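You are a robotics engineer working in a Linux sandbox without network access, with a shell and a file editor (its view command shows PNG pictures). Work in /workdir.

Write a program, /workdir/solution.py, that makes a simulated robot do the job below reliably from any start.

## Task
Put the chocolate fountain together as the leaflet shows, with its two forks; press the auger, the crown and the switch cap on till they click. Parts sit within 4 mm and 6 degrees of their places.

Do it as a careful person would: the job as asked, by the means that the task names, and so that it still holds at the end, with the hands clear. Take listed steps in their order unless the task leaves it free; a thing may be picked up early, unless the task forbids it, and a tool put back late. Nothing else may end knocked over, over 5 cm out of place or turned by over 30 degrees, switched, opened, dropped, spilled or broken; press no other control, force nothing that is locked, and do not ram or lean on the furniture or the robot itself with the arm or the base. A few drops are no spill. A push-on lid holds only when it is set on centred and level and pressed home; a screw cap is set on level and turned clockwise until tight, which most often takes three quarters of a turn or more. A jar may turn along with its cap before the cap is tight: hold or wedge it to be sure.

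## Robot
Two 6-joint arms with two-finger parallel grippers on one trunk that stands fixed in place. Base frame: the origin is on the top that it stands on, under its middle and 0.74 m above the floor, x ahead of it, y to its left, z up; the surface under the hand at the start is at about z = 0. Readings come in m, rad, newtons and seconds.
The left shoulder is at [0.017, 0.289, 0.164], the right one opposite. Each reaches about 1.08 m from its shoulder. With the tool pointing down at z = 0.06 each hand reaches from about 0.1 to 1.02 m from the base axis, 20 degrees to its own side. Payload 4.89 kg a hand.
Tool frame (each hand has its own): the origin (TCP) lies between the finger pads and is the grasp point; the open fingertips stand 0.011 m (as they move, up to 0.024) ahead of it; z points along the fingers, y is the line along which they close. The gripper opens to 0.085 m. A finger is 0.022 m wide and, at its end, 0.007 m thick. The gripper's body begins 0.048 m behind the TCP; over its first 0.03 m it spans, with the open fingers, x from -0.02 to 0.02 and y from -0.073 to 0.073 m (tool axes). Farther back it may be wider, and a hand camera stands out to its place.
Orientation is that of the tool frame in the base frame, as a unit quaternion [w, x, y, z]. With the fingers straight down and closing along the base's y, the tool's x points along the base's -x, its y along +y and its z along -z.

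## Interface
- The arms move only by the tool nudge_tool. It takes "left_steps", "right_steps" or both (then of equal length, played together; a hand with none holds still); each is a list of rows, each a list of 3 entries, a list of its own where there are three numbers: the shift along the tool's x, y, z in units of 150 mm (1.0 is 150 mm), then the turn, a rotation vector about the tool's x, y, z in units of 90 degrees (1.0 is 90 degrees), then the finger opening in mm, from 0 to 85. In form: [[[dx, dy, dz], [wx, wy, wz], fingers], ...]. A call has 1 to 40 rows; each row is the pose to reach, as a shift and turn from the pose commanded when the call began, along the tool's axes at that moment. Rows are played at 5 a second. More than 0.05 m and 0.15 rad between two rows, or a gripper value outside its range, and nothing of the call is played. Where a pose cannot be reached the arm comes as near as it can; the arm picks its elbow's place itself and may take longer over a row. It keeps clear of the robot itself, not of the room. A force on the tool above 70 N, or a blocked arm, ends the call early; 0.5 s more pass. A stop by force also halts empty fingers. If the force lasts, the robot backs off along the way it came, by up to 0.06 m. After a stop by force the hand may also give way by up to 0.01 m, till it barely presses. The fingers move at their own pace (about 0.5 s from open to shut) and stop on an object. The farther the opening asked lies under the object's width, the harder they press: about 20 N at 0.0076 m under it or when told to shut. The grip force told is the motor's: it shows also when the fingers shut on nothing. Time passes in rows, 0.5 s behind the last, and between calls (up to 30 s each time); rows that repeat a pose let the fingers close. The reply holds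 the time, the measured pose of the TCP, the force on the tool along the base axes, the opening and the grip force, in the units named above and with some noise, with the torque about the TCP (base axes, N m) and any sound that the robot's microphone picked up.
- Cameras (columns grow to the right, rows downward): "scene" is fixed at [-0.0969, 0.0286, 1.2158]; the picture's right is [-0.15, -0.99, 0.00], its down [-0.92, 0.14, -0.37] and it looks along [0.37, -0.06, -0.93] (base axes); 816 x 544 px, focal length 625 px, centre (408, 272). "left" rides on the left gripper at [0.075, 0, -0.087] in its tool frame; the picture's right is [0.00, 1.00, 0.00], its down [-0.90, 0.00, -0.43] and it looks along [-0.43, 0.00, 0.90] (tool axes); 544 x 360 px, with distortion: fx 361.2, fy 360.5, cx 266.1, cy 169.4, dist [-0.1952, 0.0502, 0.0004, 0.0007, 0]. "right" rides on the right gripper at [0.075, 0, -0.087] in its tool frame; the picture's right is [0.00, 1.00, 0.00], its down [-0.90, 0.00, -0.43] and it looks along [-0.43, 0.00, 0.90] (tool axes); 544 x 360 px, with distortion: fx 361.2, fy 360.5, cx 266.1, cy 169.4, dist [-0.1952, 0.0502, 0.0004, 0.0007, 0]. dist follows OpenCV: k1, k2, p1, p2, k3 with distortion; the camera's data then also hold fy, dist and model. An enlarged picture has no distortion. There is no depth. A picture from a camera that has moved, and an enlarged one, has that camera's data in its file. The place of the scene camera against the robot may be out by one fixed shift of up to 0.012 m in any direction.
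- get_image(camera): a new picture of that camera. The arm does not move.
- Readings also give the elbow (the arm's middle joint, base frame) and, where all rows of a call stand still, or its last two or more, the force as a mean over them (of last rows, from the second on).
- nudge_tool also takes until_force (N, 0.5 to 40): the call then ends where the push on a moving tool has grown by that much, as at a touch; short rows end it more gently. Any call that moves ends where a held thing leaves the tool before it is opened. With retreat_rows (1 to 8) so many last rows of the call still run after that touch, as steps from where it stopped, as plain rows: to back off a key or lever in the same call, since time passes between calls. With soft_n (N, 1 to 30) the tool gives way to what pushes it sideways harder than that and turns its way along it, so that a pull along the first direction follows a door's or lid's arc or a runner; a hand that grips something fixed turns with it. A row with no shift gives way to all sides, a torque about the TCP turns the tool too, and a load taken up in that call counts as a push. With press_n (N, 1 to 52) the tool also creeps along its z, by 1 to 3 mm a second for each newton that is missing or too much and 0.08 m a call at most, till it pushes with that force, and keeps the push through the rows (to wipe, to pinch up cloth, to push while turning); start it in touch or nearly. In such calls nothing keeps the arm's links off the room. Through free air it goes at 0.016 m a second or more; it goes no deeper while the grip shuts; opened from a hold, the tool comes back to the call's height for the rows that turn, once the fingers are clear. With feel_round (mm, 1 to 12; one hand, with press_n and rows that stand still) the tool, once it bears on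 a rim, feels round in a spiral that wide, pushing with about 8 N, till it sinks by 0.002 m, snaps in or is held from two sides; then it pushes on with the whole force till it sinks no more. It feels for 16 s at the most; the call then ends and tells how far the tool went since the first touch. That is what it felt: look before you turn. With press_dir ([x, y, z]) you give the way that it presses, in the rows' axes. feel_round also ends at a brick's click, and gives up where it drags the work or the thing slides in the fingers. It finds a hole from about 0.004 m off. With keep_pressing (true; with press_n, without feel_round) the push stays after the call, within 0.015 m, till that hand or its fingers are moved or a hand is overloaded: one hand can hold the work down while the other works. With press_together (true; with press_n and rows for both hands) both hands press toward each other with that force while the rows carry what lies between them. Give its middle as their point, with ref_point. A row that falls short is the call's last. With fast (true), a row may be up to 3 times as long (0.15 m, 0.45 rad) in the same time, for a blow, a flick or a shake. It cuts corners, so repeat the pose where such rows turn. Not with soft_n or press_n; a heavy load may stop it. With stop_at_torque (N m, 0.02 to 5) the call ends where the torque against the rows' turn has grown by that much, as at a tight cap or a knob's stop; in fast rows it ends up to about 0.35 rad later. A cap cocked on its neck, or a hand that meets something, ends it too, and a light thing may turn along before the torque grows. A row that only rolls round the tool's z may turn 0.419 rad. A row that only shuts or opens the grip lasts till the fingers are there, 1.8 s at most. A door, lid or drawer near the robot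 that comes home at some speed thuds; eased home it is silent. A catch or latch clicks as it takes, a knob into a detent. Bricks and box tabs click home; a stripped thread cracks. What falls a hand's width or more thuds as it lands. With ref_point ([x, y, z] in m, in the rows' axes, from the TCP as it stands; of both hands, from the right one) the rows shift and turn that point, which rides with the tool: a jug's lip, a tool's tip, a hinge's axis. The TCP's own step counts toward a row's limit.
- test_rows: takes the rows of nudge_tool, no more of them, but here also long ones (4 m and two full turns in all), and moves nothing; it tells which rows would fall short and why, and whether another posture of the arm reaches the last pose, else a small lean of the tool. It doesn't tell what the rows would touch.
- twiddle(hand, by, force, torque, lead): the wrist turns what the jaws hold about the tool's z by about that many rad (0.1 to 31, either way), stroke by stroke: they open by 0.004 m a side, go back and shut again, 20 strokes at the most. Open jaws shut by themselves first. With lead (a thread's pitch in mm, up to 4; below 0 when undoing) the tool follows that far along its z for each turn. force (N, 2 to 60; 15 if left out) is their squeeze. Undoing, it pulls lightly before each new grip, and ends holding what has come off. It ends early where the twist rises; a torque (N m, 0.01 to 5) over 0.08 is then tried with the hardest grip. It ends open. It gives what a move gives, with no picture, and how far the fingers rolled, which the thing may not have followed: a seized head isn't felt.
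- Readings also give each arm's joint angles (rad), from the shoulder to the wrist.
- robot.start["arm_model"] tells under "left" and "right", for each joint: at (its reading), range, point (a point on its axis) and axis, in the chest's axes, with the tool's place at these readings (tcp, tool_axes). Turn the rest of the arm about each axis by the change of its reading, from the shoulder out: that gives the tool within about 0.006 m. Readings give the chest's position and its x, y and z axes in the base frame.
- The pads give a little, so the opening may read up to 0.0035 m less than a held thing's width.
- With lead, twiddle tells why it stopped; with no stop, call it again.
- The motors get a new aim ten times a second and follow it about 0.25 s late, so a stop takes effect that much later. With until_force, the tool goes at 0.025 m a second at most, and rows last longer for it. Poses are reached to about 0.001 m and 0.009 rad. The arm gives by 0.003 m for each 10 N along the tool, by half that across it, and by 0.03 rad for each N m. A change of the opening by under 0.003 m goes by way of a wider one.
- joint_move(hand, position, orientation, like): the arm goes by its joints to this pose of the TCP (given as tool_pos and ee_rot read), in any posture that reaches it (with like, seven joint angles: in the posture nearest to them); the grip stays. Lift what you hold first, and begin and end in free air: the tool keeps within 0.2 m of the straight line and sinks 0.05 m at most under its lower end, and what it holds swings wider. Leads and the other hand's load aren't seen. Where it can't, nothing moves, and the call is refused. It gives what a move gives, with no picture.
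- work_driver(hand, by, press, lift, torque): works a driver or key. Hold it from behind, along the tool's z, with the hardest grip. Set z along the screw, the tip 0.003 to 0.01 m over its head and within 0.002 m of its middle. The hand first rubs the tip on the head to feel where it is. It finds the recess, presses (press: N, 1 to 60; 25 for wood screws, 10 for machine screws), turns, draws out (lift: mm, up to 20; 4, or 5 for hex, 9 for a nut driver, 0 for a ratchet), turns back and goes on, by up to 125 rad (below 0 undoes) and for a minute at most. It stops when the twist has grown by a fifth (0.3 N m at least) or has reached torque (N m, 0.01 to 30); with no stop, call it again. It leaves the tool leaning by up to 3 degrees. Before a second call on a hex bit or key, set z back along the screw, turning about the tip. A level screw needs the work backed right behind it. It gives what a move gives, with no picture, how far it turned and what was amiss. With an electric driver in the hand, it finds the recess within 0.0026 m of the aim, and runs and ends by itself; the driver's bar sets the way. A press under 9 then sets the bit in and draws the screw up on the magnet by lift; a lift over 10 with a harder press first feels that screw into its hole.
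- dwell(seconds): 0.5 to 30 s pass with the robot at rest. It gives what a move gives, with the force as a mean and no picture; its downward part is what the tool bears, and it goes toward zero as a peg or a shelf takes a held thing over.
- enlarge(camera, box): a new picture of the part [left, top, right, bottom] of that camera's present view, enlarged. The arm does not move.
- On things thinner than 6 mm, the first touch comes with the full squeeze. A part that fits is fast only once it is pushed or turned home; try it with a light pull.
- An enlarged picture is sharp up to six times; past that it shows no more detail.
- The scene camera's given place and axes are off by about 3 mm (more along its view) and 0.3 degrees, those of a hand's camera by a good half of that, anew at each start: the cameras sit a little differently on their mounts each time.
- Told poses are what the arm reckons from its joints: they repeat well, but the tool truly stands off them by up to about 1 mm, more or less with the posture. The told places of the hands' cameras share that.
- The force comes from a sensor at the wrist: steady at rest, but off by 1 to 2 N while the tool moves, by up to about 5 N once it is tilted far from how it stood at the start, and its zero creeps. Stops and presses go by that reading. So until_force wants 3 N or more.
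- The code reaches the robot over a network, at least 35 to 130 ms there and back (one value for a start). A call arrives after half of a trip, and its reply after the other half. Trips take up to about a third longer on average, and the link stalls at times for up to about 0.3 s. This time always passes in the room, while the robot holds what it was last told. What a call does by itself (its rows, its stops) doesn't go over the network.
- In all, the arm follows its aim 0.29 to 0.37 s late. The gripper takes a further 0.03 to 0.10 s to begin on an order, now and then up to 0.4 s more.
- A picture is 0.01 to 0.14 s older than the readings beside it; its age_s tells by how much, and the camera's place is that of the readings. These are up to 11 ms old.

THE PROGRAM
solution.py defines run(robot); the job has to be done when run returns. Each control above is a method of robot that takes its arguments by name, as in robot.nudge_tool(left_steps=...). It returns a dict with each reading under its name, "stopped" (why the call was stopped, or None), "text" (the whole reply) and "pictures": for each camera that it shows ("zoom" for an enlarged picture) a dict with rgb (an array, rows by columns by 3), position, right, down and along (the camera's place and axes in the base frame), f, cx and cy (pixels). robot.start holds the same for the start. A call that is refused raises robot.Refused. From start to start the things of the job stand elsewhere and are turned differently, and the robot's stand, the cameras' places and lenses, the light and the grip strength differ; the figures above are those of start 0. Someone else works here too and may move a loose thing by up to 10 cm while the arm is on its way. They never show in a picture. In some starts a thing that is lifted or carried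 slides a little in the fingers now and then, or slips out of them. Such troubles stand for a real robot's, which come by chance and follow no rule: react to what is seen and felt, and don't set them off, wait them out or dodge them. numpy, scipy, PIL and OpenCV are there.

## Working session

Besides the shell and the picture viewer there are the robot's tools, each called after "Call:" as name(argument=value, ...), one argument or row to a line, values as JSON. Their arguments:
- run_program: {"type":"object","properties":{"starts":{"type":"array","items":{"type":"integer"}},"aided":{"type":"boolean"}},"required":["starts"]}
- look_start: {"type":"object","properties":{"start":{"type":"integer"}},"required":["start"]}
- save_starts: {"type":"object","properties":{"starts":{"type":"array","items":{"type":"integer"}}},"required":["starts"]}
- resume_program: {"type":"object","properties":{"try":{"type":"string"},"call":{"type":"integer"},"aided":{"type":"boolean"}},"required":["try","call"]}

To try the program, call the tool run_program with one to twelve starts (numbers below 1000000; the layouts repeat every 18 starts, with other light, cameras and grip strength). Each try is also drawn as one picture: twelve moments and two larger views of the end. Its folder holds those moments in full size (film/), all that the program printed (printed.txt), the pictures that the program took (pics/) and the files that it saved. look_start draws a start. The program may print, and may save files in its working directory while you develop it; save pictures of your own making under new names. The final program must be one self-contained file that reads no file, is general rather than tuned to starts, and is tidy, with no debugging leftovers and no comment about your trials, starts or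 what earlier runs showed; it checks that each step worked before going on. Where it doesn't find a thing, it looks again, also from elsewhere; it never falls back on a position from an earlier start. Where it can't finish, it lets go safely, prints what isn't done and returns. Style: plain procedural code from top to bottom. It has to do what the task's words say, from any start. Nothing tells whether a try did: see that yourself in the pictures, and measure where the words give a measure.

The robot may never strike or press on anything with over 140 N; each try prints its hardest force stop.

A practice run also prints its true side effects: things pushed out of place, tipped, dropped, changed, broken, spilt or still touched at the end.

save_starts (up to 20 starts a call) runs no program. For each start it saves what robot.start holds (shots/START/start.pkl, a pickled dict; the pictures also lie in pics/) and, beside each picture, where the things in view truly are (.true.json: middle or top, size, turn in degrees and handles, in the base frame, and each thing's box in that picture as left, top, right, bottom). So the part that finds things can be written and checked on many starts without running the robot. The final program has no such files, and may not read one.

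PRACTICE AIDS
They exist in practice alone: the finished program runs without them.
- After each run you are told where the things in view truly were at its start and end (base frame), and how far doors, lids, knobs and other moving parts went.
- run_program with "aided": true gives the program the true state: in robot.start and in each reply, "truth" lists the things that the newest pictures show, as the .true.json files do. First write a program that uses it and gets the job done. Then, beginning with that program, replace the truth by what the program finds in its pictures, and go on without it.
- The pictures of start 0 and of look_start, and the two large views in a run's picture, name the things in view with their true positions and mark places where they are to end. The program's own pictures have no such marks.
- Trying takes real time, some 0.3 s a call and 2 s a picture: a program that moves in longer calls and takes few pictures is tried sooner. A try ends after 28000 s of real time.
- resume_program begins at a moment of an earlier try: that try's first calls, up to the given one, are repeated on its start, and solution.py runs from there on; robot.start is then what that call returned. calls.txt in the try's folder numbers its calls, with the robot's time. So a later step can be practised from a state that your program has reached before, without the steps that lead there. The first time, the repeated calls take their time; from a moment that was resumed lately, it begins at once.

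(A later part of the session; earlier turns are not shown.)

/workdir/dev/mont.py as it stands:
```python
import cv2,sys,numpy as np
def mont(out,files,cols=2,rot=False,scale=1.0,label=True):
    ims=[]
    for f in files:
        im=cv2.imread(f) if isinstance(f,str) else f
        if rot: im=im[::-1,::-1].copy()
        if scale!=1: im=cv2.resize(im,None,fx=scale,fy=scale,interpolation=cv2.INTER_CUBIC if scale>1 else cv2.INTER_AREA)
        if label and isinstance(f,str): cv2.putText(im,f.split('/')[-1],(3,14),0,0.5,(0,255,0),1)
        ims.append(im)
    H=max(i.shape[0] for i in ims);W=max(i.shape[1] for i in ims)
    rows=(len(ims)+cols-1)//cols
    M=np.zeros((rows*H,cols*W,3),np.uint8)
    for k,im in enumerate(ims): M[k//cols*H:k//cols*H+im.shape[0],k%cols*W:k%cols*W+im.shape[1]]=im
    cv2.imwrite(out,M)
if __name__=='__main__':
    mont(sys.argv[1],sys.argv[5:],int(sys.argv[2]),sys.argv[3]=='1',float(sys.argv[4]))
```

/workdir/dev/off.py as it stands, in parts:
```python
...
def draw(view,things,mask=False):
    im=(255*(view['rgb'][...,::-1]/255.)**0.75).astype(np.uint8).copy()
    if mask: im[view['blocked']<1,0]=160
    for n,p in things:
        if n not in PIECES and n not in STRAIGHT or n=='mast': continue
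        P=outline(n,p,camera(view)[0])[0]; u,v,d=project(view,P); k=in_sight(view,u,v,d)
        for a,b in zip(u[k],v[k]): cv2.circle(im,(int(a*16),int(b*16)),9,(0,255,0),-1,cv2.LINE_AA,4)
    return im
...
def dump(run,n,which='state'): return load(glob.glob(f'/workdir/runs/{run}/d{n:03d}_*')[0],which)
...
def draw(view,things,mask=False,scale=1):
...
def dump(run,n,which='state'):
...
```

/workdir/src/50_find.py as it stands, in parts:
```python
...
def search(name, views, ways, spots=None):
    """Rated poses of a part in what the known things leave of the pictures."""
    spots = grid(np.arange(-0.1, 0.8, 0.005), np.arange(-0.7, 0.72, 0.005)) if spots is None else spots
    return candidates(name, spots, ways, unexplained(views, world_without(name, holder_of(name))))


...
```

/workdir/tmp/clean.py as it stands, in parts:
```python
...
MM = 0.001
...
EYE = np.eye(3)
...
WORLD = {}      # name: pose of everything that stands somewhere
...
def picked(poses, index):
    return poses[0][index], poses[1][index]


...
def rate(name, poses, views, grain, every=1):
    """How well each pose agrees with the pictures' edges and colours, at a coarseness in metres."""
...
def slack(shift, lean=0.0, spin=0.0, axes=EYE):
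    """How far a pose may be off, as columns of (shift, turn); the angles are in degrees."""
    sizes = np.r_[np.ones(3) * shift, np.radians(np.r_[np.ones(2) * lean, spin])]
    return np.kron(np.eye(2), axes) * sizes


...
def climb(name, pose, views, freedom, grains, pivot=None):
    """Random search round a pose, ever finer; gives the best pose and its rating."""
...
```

```bash
cd /workdir && export OMP_NUM_THREADS=1 OPENBLAS_NUM_THREADS=1; grep -E "examine|look_round|insert|mount" runs/023_start0/log.txt | cut -c1-200 | head -12; echo; sed -n '/INJECTED DROP auger/,$p' runs/023_start2/log.txt | grep -E "look_round|examine|next_plan|take" | cut -c1-210 | head -14
cat > tmp/p6.py <<'E'
exec(open('/workdir/dev/off.py').read())
ims=[]
for run,n in (('023_start0',11),('023_start0',30),('023_start29',11),('023_start2',12)):
    d=dump(run,n); ims+=[draw(v,{})[:,92:452] for v in d['views'][:2]]
mont('tmp/a.png',ims,4)
E
python3 tmp/p6.py
```

```text
  47   82 calibrate #2 left mount [-0.3  0.2  0.1 -2.2  2.9  1.1] bias [ 0.   0.  -0.6] base [283.8  40.4  15. ] t0.0 base q0.70 d[-0.  0.  0.] 
  66  118 calibrate #3 right mount [ 0.6  0.6 -0.2  0.1  1.2 -0.1] bias [ 0.6 -0.7 -1. ] base [283.8  40.4  15. ] t0.0 base q0.75 d[-0.  0.  0.] 
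  78  156  examine #4 left cap True mid [ 308.1 -175.6   23.5] t0.0: r0.64 q0.81 t2, r0.64 q0.80 t2, r0.49 q0.64 t178, r0.43 q0.49 t33, r0.40 q0.49 t66 
 110  205  look_round #10 cap ['0.57 [452.6  56.5  24.3] t0.0', '0.55 [451.6  56.1  23.1] t173.4', '0.55 [452.3  56.5  22.9] t180.0', '0.50 [452.4  55.6  22.9] t172.0'] 
 118  221  examine #11 right cap True mid [452.8  55.9  23.5] t0.0: r0.63 q0.86 t1, r0.63 q0.86 t1, r0.63 q0.76 t179, r0.63 q0.76 t179, r0.63 q0.77 t179 
 228  368  insert  False off [3.  0.4 8.5] 
 329  500  insert  False off [3.5 0.  8.1] 
 430  629  insert  False off [1.1 3.2 7.7] 
 531  758  insert  False off [-1.5 -1.8  7.6] 
 632  886  insert  False off [-2.8 -1.6  8.2] 
 733 1017  insert  False off [-0.4  3.2  8.4] 
 796 1118  examine #30 right cap True mid [161.9 219.1  23.5] t0.0: r0.61 q0.84 t0, r0.61 q0.85 t0, r0.61 q0.76 t179, r0.61 q0.76 t179, r0.41 q0.45 t41 

 261  454  look_round #39 auger ['0.05 [197.8 -84.8  77.1] t0.0', '0.04 [ 179.3 -120.3   10.7] t89.5', '0.04 [513.8 192.9  26.3] t91.7', '0.04 [194.  -34.9  10.9] t91.3'] 
 269  467  examine #40 right auger False mid [197.8 -84.8  77.3] t0.0: r0.04 q0.12 t6, r0.05 q0.18 t92, r0.05 q0.13 t3, r0.02 q0.07 t89, r0.04 q0.13 t89, r0.04 q0.15 t92 
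 279  483  examine #41 left auger False mid [ 179.3 -120.3   11.4] t90.0: r0.07 q0.17 t92, r0.11 q0.24 t90, r0.05 q0.16 t90, r0.04 q0.14 t88, r0.01 q0.05 t90, r0.08 q0.38 t91 
 285  495  examine #42 left auger False mid [513.8 192.9  26.4] t90.0: r0.05 q0.11 t90, r0.10 q0.28 t90, r0.12 q0.17 t92, r0.06 q0.10 t90, r0.10 q0.18 t2, r0.13 q0.29 t89 
 321  552  examine #44 right auger False mid [ 660.4 -580.6   11.4] t90.0: r0.08 q0.08 t88, r0.23 q0.18 t83, r0.21 q0.16 t83, r0.12 q0.09 t86, r0.02 q0.04 t1, r0.20 q0.17 t83 
 327  562  examine #45 right auger False mid [ 636.2 -588.2   11.4] t90.0: r0.21 q0.19 t83, r0.21 q0.19 t84, r0.10 q0.09 t88, r0.21 q0.15 t85, r0.25 q0.28 t90, r0.25 q0.27 t90 
 341  580  look_round #46 auger ['0.27 [353.2 -37.4  80.5] t144.3', '0.25 [345.6  71.5 126.9] t147.7', '0.24 [321.1  64.6 117.3] t131.7', '0.23 [356.4 -42.5  69.6] t56.9'] (25s)
 349  616  examine #47 right auger False mid [353.2 -37.4  80.5] t144.3: r0.15 q0.21 t144, r0.13 q0.12 t142 
 357  627  examine #48 left auger False mid [345.6  71.5 126.9] t147.7: r0.10 q0.15 t148, r0.18 q0.16 t146 
 363  634  examine #49 left auger False mid [321.1  64.6 117.3] t131.7: r0.17 q0.16 t133, r0.08 q0.15 t132 
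 408  708  examine #51 right auger True mid [ 682.6 -593.8    3.1] t89.3: r0.19 q0.15 t86, r0.30 q0.31 t90, r0.23 q0.20 t83, r0.21 q0.17 t86, r-0.01 q0.03 t1, r0.31 q0.36 t89, r0.31 q0.33 t89, r0.26 q0.29 t89, 
 408  708  next_plan #52 auger: None 
 450  776  examine #54 right auger True mid [ 683.5 -593.9    2.6] t89.5: r0.31 q0.35 t89, r-0.02 q0.05 t2, r0.31 q0.31 t91, r0.30 q0.34 t89, r0.02 q0.04 t1, r0.30 q0.27 t90 
 450  776  next_plan #55 auger: None 
```

View /workdir/tmp/a.png

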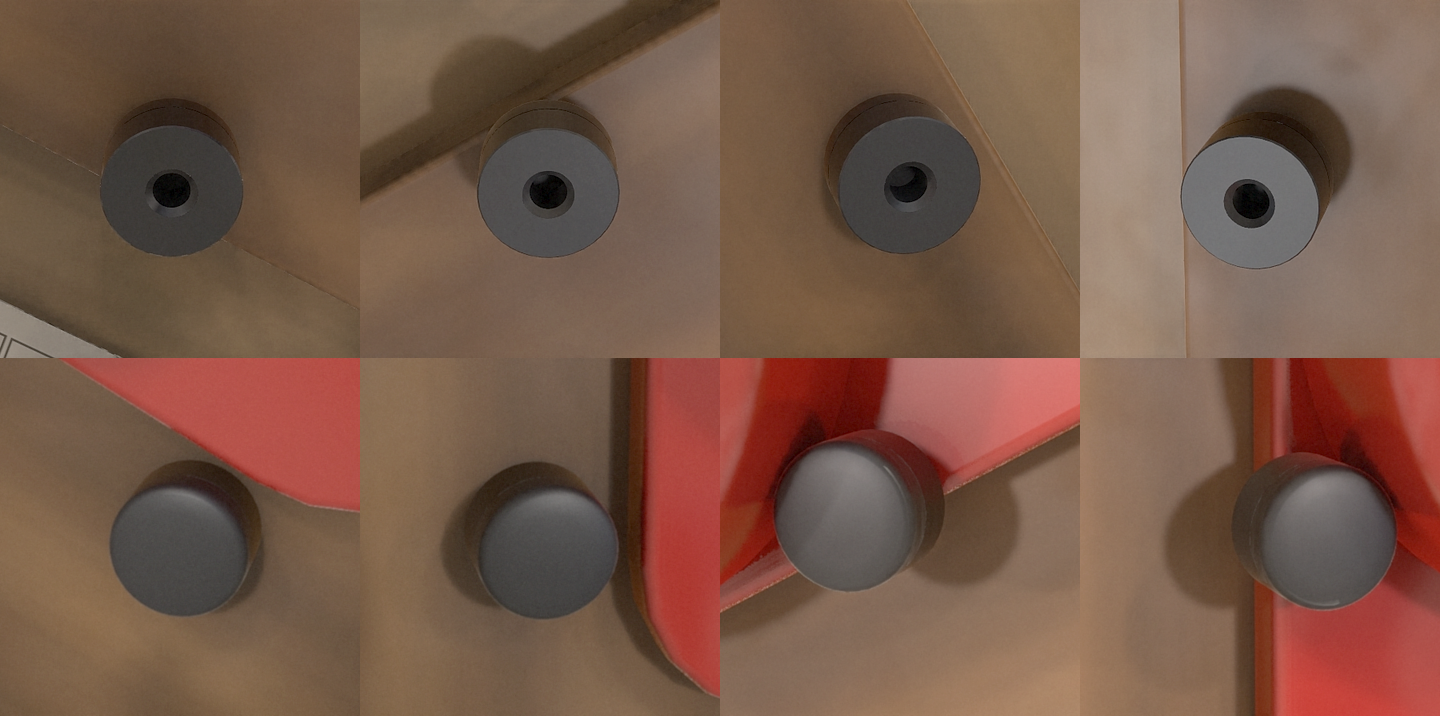

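```bash
cd /workdir && export OMP_NUM_THREADS=1 OPENBLAS_NUM_THREADS=1; cat > tmp/p7.py <<'E'
import glob,re,collections,numpy as np
S=collections.defaultdict(list)
for f in sorted(glob.glob('/workdir/runs/01[3-9]*/log.txt')+glob.glob('/workdir/runs/02*/log.txt')):
    for l in open(f):
        m=re.search(r'examine #(\d+) (left|right) (.*?) True mid \[(.*?)\] t([\d.]+): (.*)',l)
        if m:
            E=[(float(a),float(b),float(c)) for a,b,c in re.findall(r'r(-?[\d.]+) q([\d.]+) t(\d+)',m.group(6))]
            E=[e for e in E if abs(e[2]-float(m.group(5)))<9] or E
            b=max(E,key=lambda e:e[0]+e[1]); n=m.group(3); n='fork' if 'fork' in n else 'tier' if 'tier' in n else n
            S[n,float(m.group(5))>20].append((b[0]+b[1],b[0],b[1],f.split('/')[-2].replace('start','')+':'+m.group(1),'t%.0f'%float(m.group(5))))
for k in sorted(S):
    v=sorted(S[k]); seen=set(); low=[]
    for e in v:
        if e[3].split(':')[0] not in seen: seen.add(e[3].split(':')[0]); low.append('%.2f/%.2f %s'%(e[1],e[2],e[3]))
    print(k,len(v),'med %.2f/%.2f'%(np.median([e[1] for e in v]),np.median([e[2] for e in v])),' | '.join(low[:5]))
E
python3 tmp/p7.py; cat > tmp/p8.py <<'E'
exec(open('/workdir/dev/off.py').read())
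ims=[]
d=dump('023_start2',46); name='auger'; pose=(np.array([0.388,-0.034,0.092-0.0625]),EYE)
for v in d['views']: print(rate(name,picked(pose,None),[v],3*MM),end=' ')
print(rate(name,picked(pose,None),d['views'],3*MM),rate(name,picked(pose,None),d['views'],4*MM,every=3),climb(name,pose,d['views'],slack(3*MM,3),[3*MM,1.5*MM,MM])[1])
ims+=[draw(v,{name:pose}) for v in d['views']]
for run,n in (('023_start2',51),('023_start35',40)):
    d=dump(run,n); ims+=[draw(v,{name:WORLD[name]}) for v in d['views'][:2]]
mont('tmp/a.png',ims,4)
E
python3 tmp/p8.py
```

```text
('auger', False) 102 med 0.66/0.70 0.19/0.33 023_35:40 | 0.24/0.33 023_34:30 | 0.60/0.56 016_85:6 | 0.56/0.63 023_29:97 | 0.60/0.61 013_51:23
('auger', True) 7 med 0.32/0.36 0.31/0.35 023_2:54 | 0.36/0.60 023_35:46 | 0.40/0.60 021_1:27
('basin', False) 90 med 0.74/0.71 0.69/0.50 013_23:11 | 0.73/0.51 016_86:11 | 0.72/0.53 015_55:18 | 0.70/0.59 016_82:11 | 0.73/0.56 013_24:11
('cap', False) 99 med 0.61/0.83 0.40/0.71 013_49:4 | 0.34/0.79 014_67:4 | 0.40/0.77 016_85:4 | 0.42/0.80 017_103:4 | 0.43/0.80 020_121:4
('cap', True) 25 med 0.49/0.79 0.42/0.72 017_102:4 | 0.43/0.73 016_84:4 | 0.41/0.76 014_69:17 | 0.41/0.78 014_66:4 | 0.45/0.74 020_120:4
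('crown', False) 73 med 0.73/0.80 0.55/0.71 019_115:67 | 0.54/0.76 013_49:73 | 0.64/0.77 019_113:78 | 0.64/0.77 022_26:53 | 0.67/0.74 020_125:58
('crown', True) 17 med 0.47/0.72 0.42/0.65 020_117:53 | 0.39/0.69 021_7:73 | 0.40/0.68 016_81:58 | 0.42/0.67 013_45:55 | 0.40/0.73 021_1:98
('fork', False) 152 med 0.56/0.76 0.36/0.73 016_88:72 | 0.50/0.59 019_115:75 | 0.42/0.67 017_103:87 | 0.42/0.76 017_99:72 | 0.42/0.78 013_47:67
('fork', True) 135 med 0.65/0.73 0.19/0.32 021_1:112 | 0.18/0.37 021_0:88 | 0.51/0.70 022_1:106 | 0.63/0.64 022_7:67 | 0.58/0.72 021_7:131
('tier', False) 238 med 0.71/0.81 0.35/0.39 019_108:59 | 0.37/0.54 019_115:59 | 0.40/0.56 019_113:70 | 0.58/0.69 013_49:57 | 0.58/0.70 022_26:46
('tier', True) 37 med 0.76/0.75 0.55/0.63 021_1:69 | 0.75/0.71 021_29:46 | 0.76/0.73 021_34:72
('tower', False) 73 med 0.47/0.72 0.37/0.58 015_57:46 | 0.41/0.57 016_81:25 | 0.42/0.56 016_89:25 | 0.44/0.57 013_45:25 | 0.42/0.60 013_50:25
('tower', True) 57 med 0.45/0.60 0.36/0.41 013_23:48 | 0.34/0.49 014_77:25 | 0.38/0.49 014_59:28 | 0.49/0.45 015_55:46 | 0.48/0.48 016_82:25
[0.1721] [0.355] [0.3429] [0.3266] [0.3389] [0.2267] 0.42965901231167775
```

View /workdir/tmp/a.png

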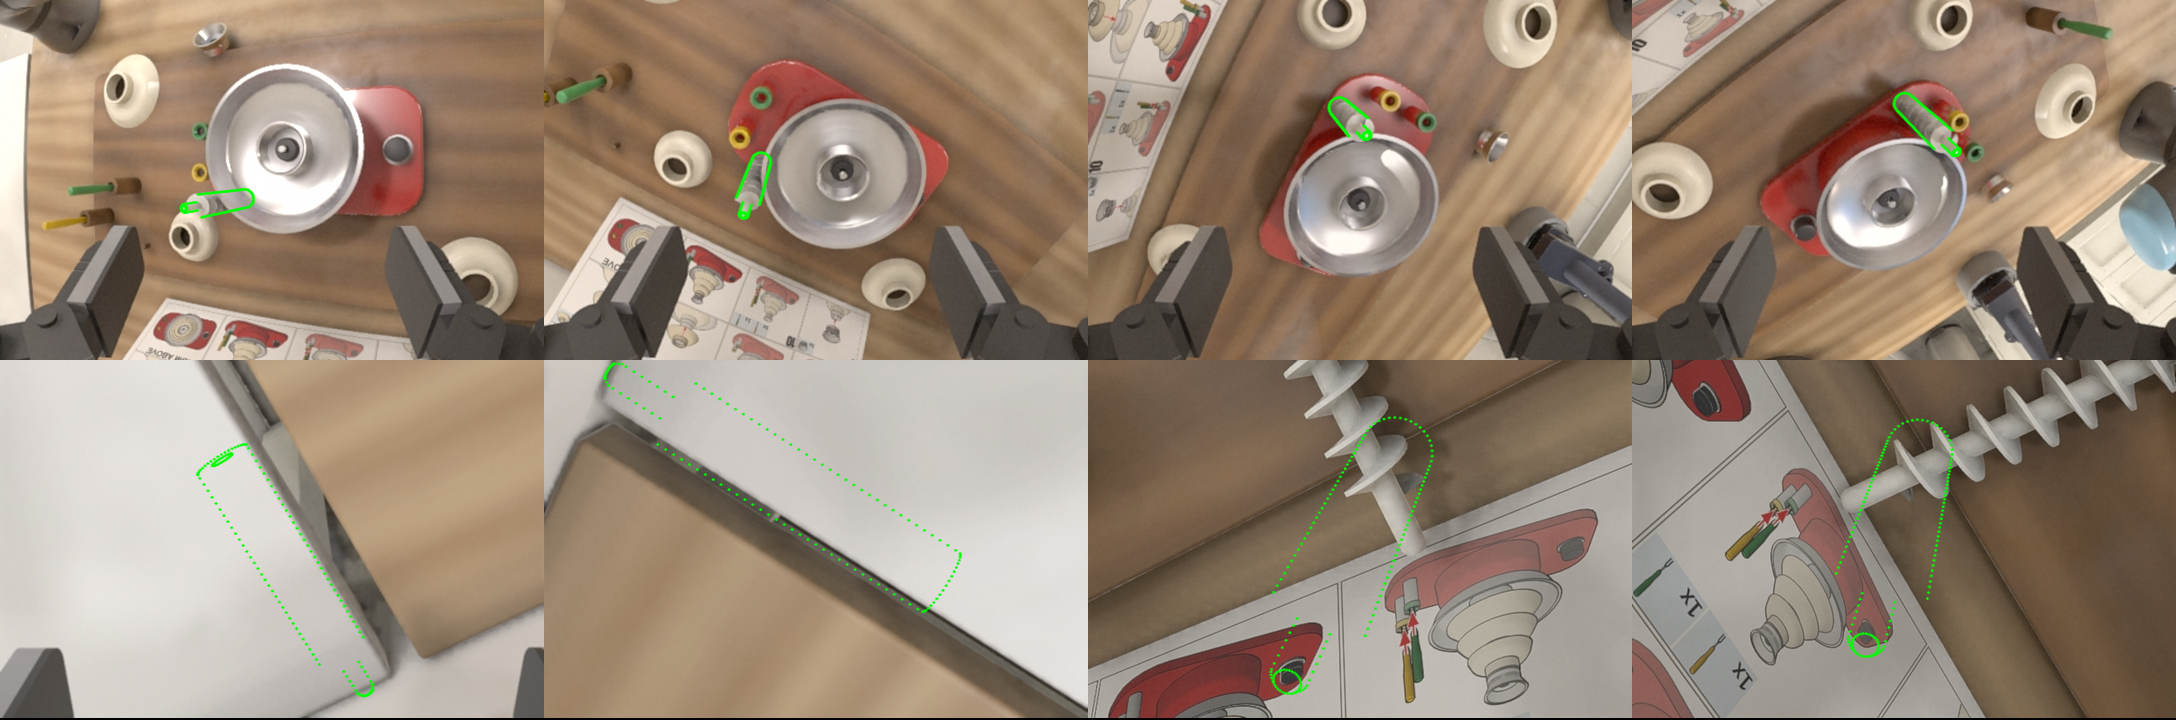

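```bash
cd /workdir && ls && ls dev src runs | head -120 && wc -l src/*.py && cat dev/mk.sh
```

```text
dev
pics
runs
shots
solution.py
src
start0
tmp
dev:
doubt.py
drop.py
drop2.py
e1.py
e2.py
e3.py
e4.py
e5.py
e6.py
ed.py
griptest.py
hook.py
kin.py
lib0.py
mc.py
meas.py
meas2.py
meas3.py
mk.sh
mont.py
off.py
only.py
pieces.py
prof.py
seatstat.py
show.py
src_013
src_015
src_017
src_020
sum.py
t1.py
t2.py
t3.py
t4.py
t5.py
tr.py

runs:
002_start2
003_start2
004_start1
005_start1
006_start0
006_start10
006_start4
006_start5
006_start6
006_start9
007_start1
008_start1
008_start3
009_start1
009_start3
010_start3
010_start7
011_start20
011_start26
011_start27
011_start28
011_start29
011_start30
011_start31
011_start32
011_start33
011_start34
011_start35
011_start41
012_start21
012_start22
012_start25
012_start36
012_start37
012_start38
013_start23
013_start24
013_start44
013_start45
013_start46
013_start47
013_start48
013_start49
013_start50
013_start51
013_start52
013_start53
014_start59
014_start63
014_start66
014_start67
014_start69
014_start77
015_start55
015_start57
015_start61
015_start62
016_start80
016_start81
016_start82
016_start83
016_start84
016_start85
016_start86
016_start87
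016_start88
016_start89
016_start90
016_start91
017_start102
017_start103
017_start104
017_start105
017_start107
017_start92
017_start93
017_start94
017_start95
017_start96
017_start97
   167 src/10_shapes.py
   222 src/20_robot.py
   219 src/30_motion.py
   413 src/40_vision.py
   249 src/50_find.py
   226 src/60_look.py
   148 src/70_grasp.py
    95 src/80_plan.py
   379 src/90_work.py
  2118 total
#!/bin/bash
cd /workdir; cat src/*.py dev/hook.py "$@" > solution.py; python3 -m py_compile solution.py && rm -rf __pycache__
```

```bash
cd /workdir && cat src/10_shapes.py src/20_robot.py
```

```text
"""Puts the chocolate fountain together in the leaflet's order.

The hand cameras find every part by fitting its known outline to the edges in
the pictures.  A collision model of the arms and of what was found picks the
hand, the grasp and the way.  Each part is looked at again before it is taken,
while it is held and after it is let go.
"""
from functools import lru_cache
from itertools import islice, product

import cv2
import numpy as np
from scipy.spatial.transform import Rotation

MM = 0.001
UP = np.array([0.0, 0.0, 1.0])
EYE = np.eye(3)
RANDOM = np.random.default_rng(1)


# ---------------------------------------------------------------------------
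# Shapes
# ---------------------------------------------------------------------------

def profile(*corners):
    """Cross-section of a round thing: corners as (radius mm, height mm, how well that rim shows).

    The last is negative for a rounded rim, which shows only where it is the thing's contour."""
    return np.array(corners, float) * [MM, MM, 1.0]


def tier_profile(skirt, collar, bore):
    shoulder = collar + 0.6 * (skirt - collar)
    return profile((skirt - 3, 0, 0.3), (skirt, 0.3, 1), (skirt - 0.16 * (skirt - collar), 6.8, 0), (shoulder, 12.6, 0),
                   (collar + 0.3 * (skirt - collar), 16.3, 0), (collar, 18.3, 0.4), (collar, 32, 0.6),
                   (bore, 32, 1), (bore, 13, 1), (collar + 2, 13, 0), (shoulder - 1, 10, 0))


def box(low, high):
    """A convex body is a list of planes (normal, offset)."""
    return np.c_[np.r_[EYE, -EYE], np.r_[high, -np.array(low)]]


def slab(circles, top):
    """A flat body round some circles (x, y, radius) in mm, and round their mirror images."""
    x, y, r = np.array(circles).T * MM
    return np.array([(np.cos(a), np.sin(a), 0, (abs(np.cos(a)) * x + np.sin(a) * y + r).max())
                     for a in np.arange(16) * np.pi / 8] + [(0, 0, 1, top), (0, 0, -1, 0.01)])


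PROFILES = {
    "cap": profile((0, 10, 0), (3.4, 10, 0), (3.4, 0, 0.6), (13, 0, 1), (13, 14.7, -1), (12.3, 16, -1),
                   (11, 16.6, -1), (0, 17, 0)),
    "basin": profile((12.35, 0, 0.5), (62, 0, 0), (71, 7, 0.3), (80.6, 34, 1), (76.3, 34, 0.7), (68, 7, 0), (62, 4, 0),
                     (26.2, 4, 0), (26.2, 27.8, 0.7), (22.8, 27.5, 0.5), (22.8, 4, 0), (12.35, 4, 1)),
    "auger": profile((0, 11, 0), (4.4, 11, 0), (4.4, 0, 0.3), (11.2, 0, -1), (11.4, 101, 0), (4, 102, 0),
                     (4, 122.6, -1), (2.9, 124.6, 2), (0, 124.6, 0)),
    "tower": profile((12.3, 0, 0.5), (22.25, 0, 0.5), (22.25, 42, 1), (19.75, 42, 0), (19.75, 72, 1), (17.25, 72, 0),
                     (17.25, 100, 1), (14.75, 100, 0), (14.75, 129, 0), (14, 130, 1.5), (12.3, 130, 2)),
    "large tier": tier_profile(57.5, 24.1, 20.1),
    "middle tier": tier_profile(47.5, 21.7, 17.6),
    "small tier": tier_profile(37.5, 19.2, 15.1),
    "crown": profile((15.1, 0, 0.5), (18.7, 0, 0.4), (18.7, 11, 0.4), (25, 23, 1), (21.9, 23, 0.5), (15.9, 11, 0.5),
                     (6, 11, 1.5), (6, 8, 0.3), (15.1, 8, 0)),
    "fork": profile((0, 0, 0), (1.5, 22, 0), (1.5, 39, 0), (3.1, 39.5, -4), (4.05, 46, -4), (4.4, 60, 0),
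                    (5.95, 80, -0.3), (5.95, 116, -5), (5.5, 118, -5), (4.3, 119.2, -5), (0, 119.4, 0)),
    "holder": profile((0, 0, 0), (12.7, 0, 1), (12.7, 50, 1), (7, 50, 1), (5.5, 48, 0), (5.5, 1, 0), (0, 1, 0)),
    "motor": profile((0, 13, 0), (62, 13, 0.01), (63.3, 45, 0.15), (52, 58, 0.15), (11.8, 57.8, 2), (11.8, 67.6, 2),
                     (10.3, 69.5, 0), (4, 69.5, 1), (4, 79.4, 2), (3, 81, 0), (0, 81, 0)),
    "switch": profile((0, 13, 0), (16.1, 13, 0.3), (16.1, 15.8, 2), (3, 15.8, 0), (3, 24.8, 1), (2, 25.8, 0),
                      (0, 25.8, 0)),
    "sleeve": profile((5.5, 13, 0), (9.5, 13, 0.01), (9.5, 53, 0), (10.5, 53, 1), (10.5, 63.3, 1.5), (7.6, 63.4, 1),
                      (5.5, 60, 1)),
    "mast": profile((0, 0, 0), (52, 0, 0), (52, 95, 0), (0, 95, 0)),
}
SWITCH_AT = np.array([0.0, 0.1057, 0.0])
SLEEVE_AT = {"green fork": np.array([-0.024, -0.1077, 0.0]), "yellow fork": np.array([0.024, -0.1077, 0.0])}
NOWHERE = np.zeros(3)

# The round pieces of each thing, with their offsets in its frame.
PIECES = {name: [(name, NOWHERE)] for name in PROFILES}
PIECES["base"] = [("motor", NOWHERE), ("switch", SWITCH_AT)] + [("sleeve", at) for at in SLEEVE_AT.values()]
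for colour in ("green", "yellow"):
    PIECES[colour + " fork"] = PIECES["fork"]
    PIECES[colour + " holder"] = PIECES["holder"]

BOARD_HALF = np.array([0.16, 0.37])
BOARD_TOP = 0.015
LEAFLET_HALF, LEAFLET_DEPTH, LEAFLET_HEIGHT = 0.21, 0.148, 0.263
BODIES = {
    "table": [np.array([[0, 0, 1, 0.0]])],
    "back wall": [np.array([[-1, 0, 0, 0.0]])],
    "side wall": [np.array([[0, -1, 0, 0.0]])],
    "board": [box([*-BOARD_HALF, -0.1], [*BOARD_HALF, BOARD_TOP])],
    "base": [slab([(12, -75, 58), (35, 98, 35)], 0.013)],
    "leaflet": [np.r_[box([0, -LEAFLET_HALF, -0.1], [0.2, LEAFLET_HALF, LEAFLET_HEIGHT + 0.003]),
                      [[-0.871, 0, 0.491, 0.003]]]],
    "mast": [box([-0.12, -0.032, 0.085], [0.072, 0.032, 0.12]),
             np.array([[0.974, 0, 0.226, 0.046], [-0.974, 0, -0.226, -0.004], [0, 1, 0, 0.021], [0, -1, 0, 0.021],
                       [0, 0, -1, -0.1]])],
}


def holder_of(name):
    return name.replace("fork", "holder")


def height(name):
    return PROFILES[PIECES[name][0][0]][:, 1].max()


def radius(name):
    return PROFILES[PIECES[name][0][0]][:, 0].max()


def half_size(name):
    return max(radius(name), height(name) / 2)


def unit(vectors):
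    return vectors / np.maximum(np.linalg.norm(vectors, axis=-1, keepdims=True), 1e-12)


def grid(xs, ys, z=0.0):
    return np.stack(np.broadcast_arrays(xs[:, None], ys, z), -1).reshape(-1, 3)


def near_spots(centre, reach, step):
    offsets = np.arange(-reach, reach + step / 2, step)
    return grid(offsets, offsets) + centre * [1, 1, 0]


def turn(vector):
    return Rotation.from_rotvec(vector).as_matrix()


def yawed(degrees):
    return turn(np.multiply.outer(np.radians(degrees), UP))


def frame_along(axis):
    """The least turn that brings the vertical onto an axis."""
    pivot = np.cross(UP, axis) + [1e-9, 0, 0]
    return turn(unit(pivot) * np.arccos(np.clip(axis[..., 2:], -1, 1)))


def degrees_between(one, other):
    return np.degrees(np.arccos(np.clip(np.sum(one * other, -1), -1, 1)))


def lean_of(pose):
    return degrees_between(pose[1][..., 2], UP)


def compose(outer, inner):
    """Poses are (place, rotation matrix); the outer one may be a batch."""
    return outer[0] + outer[1] @ inner[0], outer[1] @ inner[1]


def invert(pose):
    return -pose[1].T @ pose[0], pose[1].T


def middle(name, pose):
    return pose[0] + pose[1][..., 2] * height(name) / 2


# ---------------------------------------------------------------------------
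# The robot's body and its clearances
# ---------------------------------------------------------------------------

SIDE = {"left": -1.0, "right": 1.0}
OTHER = {"left": "right", "right": "left"}
UPPER_ARM, FOREARM, WRIST_OFFSET, WRIST_LENGTH, TOOL_LENGTH = 0.425, 0.392, 0.134, 0.1, 0.242
JOINT_LOW = np.array([-2.85, -1.55, 0.25, -1.05, 0.35, -2.95])
JOINT_HIGH = np.array([1.5, 1.85, 2.78, 4.65, 2.8, 2.95])     # the first keeps the arm in front of the mast
TOOL_DOWN = np.diag([-1.0, 1.0, -1.0])
CAMERA_AT = np.array([0.075, 0.0, -0.087])
CAMERA_AXES = np.array([[0, 1, 0], [-0.9024, 0, -0.4308], [-0.4308, 0, 0.9024]])
WIDE_OPEN = 0.085

ARM_FOOT = {}   # hand: where its first two joint axes meet
NOW = {}        # the latest readings
WORLD = {}      # name: pose of everything that stands somewhere
MOUNTED = []    # the parts that are on the fountain
HELD = {}       # hand: (name, pose in the tool's frame)
ASKED = {}      # hand: the finger opening last asked for
BIAS = {hand: np.zeros(3) for hand in SIDE}     # what each arm's told places are off by, near the fountain


def arm_frames(hand, joints):
    """The arm's plane, its joints' places and the tool's pose, for rows of joint angles."""
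    joints = np.atleast_2d(joints)
    yaw = SIDE[hand] * joints[:, 0]
    ahead = np.stack([np.cos(yaw), np.sin(yaw), 0 * yaw], -1)
    across = np.cross(UP, ahead)
    angles = np.cumsum(np.c_[joints[:, 1:3], np.pi / 2 - joints[:, 3]], axis=1).T[..., None]
    upper, fore, link = np.sin(angles) * ahead + np.cos(angles) * UP
    inward = SIDE[hand] * across
    elbow = ARM_FOOT[hand] + UPPER_ARM * upper
    wrist = elbow + FOREARM * fore
    z = np.cos(joints[:, 4:5]) * inward + np.sin(joints[:, 4:5]) * np.cross(across, link)
    x = -link * np.cos(joints[:, 5:6]) - SIDE[hand] * np.cross(z, link) * np.sin(joints[:, 5:6])
    place = wrist + WRIST_OFFSET * inward + WRIST_LENGTH * link + TOOL_LENGTH * z
    return inward, elbow, wrist, link, (place, np.stack([x, np.cross(z, x), z], -1))


def tool_poses(hand, joints):
    return arm_frames(hand, joints)[-1]


def solve_joints(hand, poses):
    """Joint angles with the elbow up; NaN where a pose is out of reach."""
    side, axes = SIDE[hand], np.reshape(poses[1], (-1, 3, 3))
    x, z = axes[..., 0], axes[..., 2]
    wrist = np.atleast_2d(poses[0]) - TOOL_LENGTH * z - ARM_FOOT[hand]
    with np.errstate(invalid="ignore"):
        yaw = np.arctan2(wrist[:, 1], wrist[:, 0]) - np.arcsin(side * WRIST_OFFSET / np.hypot(*wrist[:, :2].T))
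        ahead = np.stack([np.cos(yaw), np.sin(yaw), 0 * yaw], -1)
        across = np.cross(UP, ahead)
        link = unit(np.cross(z, across))
        wrist = wrist - WRIST_LENGTH * link
        out, up = np.sum(wrist * ahead, -1), wrist[:, 2]
        elbow = np.arccos((out ** 2 + up ** 2 - UPPER_ARM ** 2 - FOREARM ** 2) / (2 * UPPER_ARM * FOREARM))
        shoulder = np.arctan2(out, up) - np.arctan2(FOREARM * np.sin(elbow), UPPER_ARM + FOREARM * np.cos(elbow))
        pitch = shoulder + elbow - np.arctan2(-link[:, 2], np.sum(link * ahead, -1))
        swing = np.arccos(side * np.sum(z * across, -1))
        roll = np.arctan2(-side * np.sum(x * np.cross(z, link), -1), -np.sum(x * link, -1))
        joints = np.stack([side * yaw, shoulder, elbow, pitch, swing, roll], -1)
        joints[~np.all((joints > JOINT_LOW) & (joints < JOINT_HIGH), axis=1)] = np.nan
    return joints


def joints_now(hand):
    return np.delete(NOW[hand + "_joint angles"], 2)


def tool_now(hand):
    return NOW[hand + "_tool_pos"] + BIAS[hand], Rotation.from_quat(np.roll(NOW[hand + "_ee_rot"], -1)).as_matrix()


def tip_reach(opening):
    """How far the fingertips stand ahead of the TCP."""
    return np.sqrt(0.0575 ** 2 - (opening / 2 - 0.0057) ** 2) - 0.0331


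def finger_balls(opening):
    """The finger on the tool's +y side, as balls (x, y, z, radius) in mm."""
    face, tip = opening / 2 / MM, tip_reach(opening) / MM
    joint, pivot = np.array([face + 7.5, tip - 44.5]), np.array([13.2, -77.5])
    swing = 0.57 - np.arcsin((joint[0] - pivot[0]) / 57.5)
    crank = np.array([30.6, -83.5]) + 30 * np.array([np.cos(swing), np.sin(swing)])
    balls = [(x, face + 3.75, tip - 3.75 - 6 * k, 3.75) for x in (-7.3, 0, 7.3) for k in range(6)]
    balls += [(x, face + y, tip, 0) for x in (-11, -5.5, 0, 5.5, 11) for y in (0, 7.5)]
    balls += [(x, face, tip - z, 0) for x in (-11, 11) for z in (6, 12, 18)]
    balls += [(x, face + 9.5, tip - 10 - 8 * k, 4.7) for x in (-6, 6) for k in range(4)]
    balls += [(x, *at, 6) for x in (-13.5, -4.5, 4.5, 13.5) for at in np.linspace(joint, pivot, 7)]
    balls += [(x, *at, 8.5) for x in (-10, 0, 10) for at in np.linspace(joint + [15, -5], crank, 5)]
    return np.array(balls) * MM


@lru_cache(None)
def hand_balls(opening):
    balls = [(x, y, z, r) for x in (-7, 7) for y, z, r in ((-14, -59, 12), (0, -58, 12), (14, -59, 12),
                                                         (-26, -75, 14), (26, -75, 14))]
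    balls += [(27 * np.cos(a), 27 * np.sin(a), -102, 11) for a in np.arange(8) * np.pi / 4]
    balls += [(0, 0, -128, 39), (0, 0, -160, 41), (0, 0, -195, 41), (-40, 0, -88, 20), (-40, 0, -104, 20),
              (77, 0, -92, 21), (52, 0, -105, 12)]
    finger = finger_balls(opening)
    return np.r_[finger, finger * [1, -1, 1, 1], np.array(balls) * MM]


@lru_cache(None)
def part_balls(name):
    """Points on the outside of a part, in its own frame."""
    corners = PROFILES[PIECES[name][0][0]][:, :2]
    points = []
    for start, end in zip(corners, np.roll(corners, -1, 0)):
        for r, z in np.linspace(start, end, 1 + int(np.linalg.norm(end - start) / 0.02), endpoint=False):
            if r >= 0.6 * corners[:, 0].max() or z in (0, corners[:, 1].max()):
                angles = np.linspace(0, 2 * np.pi, 6 + int(r / 0.003), endpoint=False)
                points += [(r * np.cos(a), r * np.sin(a), z, 0) for a in angles]
    return np.array(points)


def placed(balls, poses):
    """Balls carried to each of a batch of poses."""
    centres = np.reshape(poses[0], (-1, 1, 3)) + balls[:, :3] @ np.reshape(poses[1], (-1, 3, 3)).transpose(0, 2, 1)
    return np.concatenate([centres, np.broadcast_to(balls[:, 3:], (*centres.shape[:2], 1))], -1)


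def arm_balls(hand, joints):
    """The links, from the foot (balls 0-2) by the shoulder (3-13) and the elbow (14-23) to the wrist."""
    inward, elbow, wrist, link, (_, axes) = arm_frames(hand, joints)
    foot = ARM_FOOT[hand] + 0 * elbow
    knuckle = wrist + WRIST_OFFSET * inward
    balls = [(foot - drop * UP, size) for drop, size in ((0.14, 0.077), (0.07, 0.064), (0, 0.064))]
    balls += [(foot + offset * inward, size) for offset, size in ((0.07, 0.062), (0.12, 0.064), (0.162, 0.07))]
    balls += [(foot + share * (elbow - foot) + 0.138 * inward, 0.052) for share in np.linspace(0.11, 0.89, 8)]
    balls += [(elbow + offset * inward, 0.062) for offset in (0.15, 0.08, 0.015)]
    balls += [(elbow + share * (wrist - elbow) + 0.007 * inward, 0.043) for share in np.linspace(0.15, 0.88, 7)]
    balls += [(wrist + offset * inward, 0.045) for offset in (-0.01, 0.06, WRIST_OFFSET)]
    balls += [(knuckle + offset * link, 0.045) for offset in (-0.025, 0.05, WRIST_LENGTH)]
    balls += [(knuckle + WRIST_LENGTH * link - 0.025 * axes[..., 2], 0.045)]
    return np.stack([np.c_[centre, np.full(len(centre), size)] for centre, size in balls], 1)


def hull_balls(hand, joints, load=None):
    """A few large balls round the hand and its load, for keeping off the robot itself."""
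    balls = np.array([(0, 0, -190, 42), (0, 0, -150, 42), (0, 0, -110, 52), (77, 0, -92, 23), (-40, 0, -95, 25),
                      (0, 50, -72, 28), (0, -50, -72, 28), (0, 50, -38, 26), (0, -50, -38, 26), (0, 0, -60, 30),
                      (0, 42, 0, 20), (0, -42, 0, 20), (0, 0, 5, 25)]) * MM
    if load:
        balls = np.r_[balls, placed(part_balls(load[0])[::3] + [0, 0, 0, 0.003], load[1])[0]]
    return placed(balls, tool_poses(hand, joints))


def ball_gap(one, other):
    squares = ((one[:, :, None, :3] ** 2).sum(-1) + (other[:, None, :, :3] ** 2).sum(-1)
               - 2 * one[..., :3] @ other[..., :3].transpose(0, 2, 1))
    return (np.sqrt(abs(squares)) - one[:, :, None, 3] - other[:, None, :, 3]).min((1, 2))


@lru_cache(None)
def distance_table(piece):
    """Signed distance to a profile, over radius and height, in cells of a quarter millimetre."""
    corners = PROFILES[piece][:, :2]
    cells = (np.r_[corners, corners[:1]] + [0, 0.02]) / 0.00025
    inside = np.zeros(tuple(int(size) + 80 for size in cells.max(0)[::-1]), np.uint8)
    cv2.fillPoly(inside, [np.round(cells).astype(np.int32)], 1)
    outward, inward = (cv2.distanceTransform(mask, cv2.DIST_L2, cv2.DIST_MASK_PRECISE) for mask in (1 - inside, inside))
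    return (outward - inward) * 0.00025


def distance_to(name, pose, points):
    local = (points - pose[0]) @ pose[1]
    nearest = np.full(points.shape[:-1], 9.0)
    for planes in BODIES.get(name, ()):
        nearest = np.minimum(nearest, (local @ planes[:, :3].T - planes[:, 3]).max(-1))
    for piece, offset in PIECES.get(name, ()):
        table = distance_table(piece)
        out = np.hypot(local[..., 0] - offset[0], local[..., 1] - offset[1]) / 0.00025
        up = (local[..., 2] + 0.02) / 0.00025
        column, row = np.minimum(out, table.shape[1] - 1), np.clip(up, 0, table.shape[0] - 1)
        beyond = np.hypot(out - column, up - row) * 0.00025
        nearest = np.minimum(nearest, table[(row + 0.5).astype(int), (column + 0.5).astype(int)] + 0.9 * beyond)
    return nearest


def gap_to(things, balls, enough=0.05):
    """The least gap between each set of balls and the things, up to what is enough."""
    gaps = np.full(len(balls), enough)
    centres = balls[..., :3].mean(1)
    reach = (np.linalg.norm(balls[..., :3] - centres[:, None], axis=-1) + balls[..., 3]).max(1)
    for name, pose in things.items():
        near = np.flatnonzero(distance_to(name, pose, centres) - reach < gaps)
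        gap = distance_to(name, pose, balls[near, :, :3]) - balls[near, :, 3]
        gaps[near] = np.minimum(gaps[near], gap.min(1))
    return gaps


def world_without(*names):
    return {name: pose for name, pose in WORLD.items() if name not in names}


def gap_between_arms(hand, joints, other_joints, load=None):
    arms = (hand, joints, load), (OTHER[hand], other_joints, HELD.get(OTHER[hand]))
    return ball_gap(*(np.concatenate([arm_balls(side, angles), hull_balls(side, angles, held)], 1)
                      for side, angles, held in arms))


def arm_gap(hand, joints, load=None):
    """How far the arm's links stay from the room, and its hand from its own links and the mast."""
    links, hull = arm_balls(hand, joints), hull_balls(hand, joints, load)
    own = np.minimum(ball_gap(hull, links[:, :22]), ball_gap(links[:, 24:], links[:, :14]))
    own = np.minimum(own, ball_gap(hull, arm_balls(OTHER[hand], joints_now(OTHER[hand]))[:, :3]))
    return np.minimum(np.minimum(own, gap_to({"mast": WORLD["mast"]}, hull)), gap_to(WORLD, links[:, 3:]))


def free_gap(hand, joints):
    """The least gap of the whole arm, with its load, to everything else."""
    load = HELD.get(hand)
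    balls = hand_balls(round(ASKED[hand], 3))
    if load:
        balls = np.r_[hand_balls(round(NOW[hand + "_opening"], 3)), placed(part_balls(load[0]), load[1])[0]]
    gaps = np.minimum(gap_to(WORLD, placed(balls, tool_poses(hand, joints))), arm_gap(hand, joints, load) - 0.005)
    return np.minimum(gaps, gap_between_arms(hand, joints, joints_now(OTHER[hand]), load) - 0.015)
```

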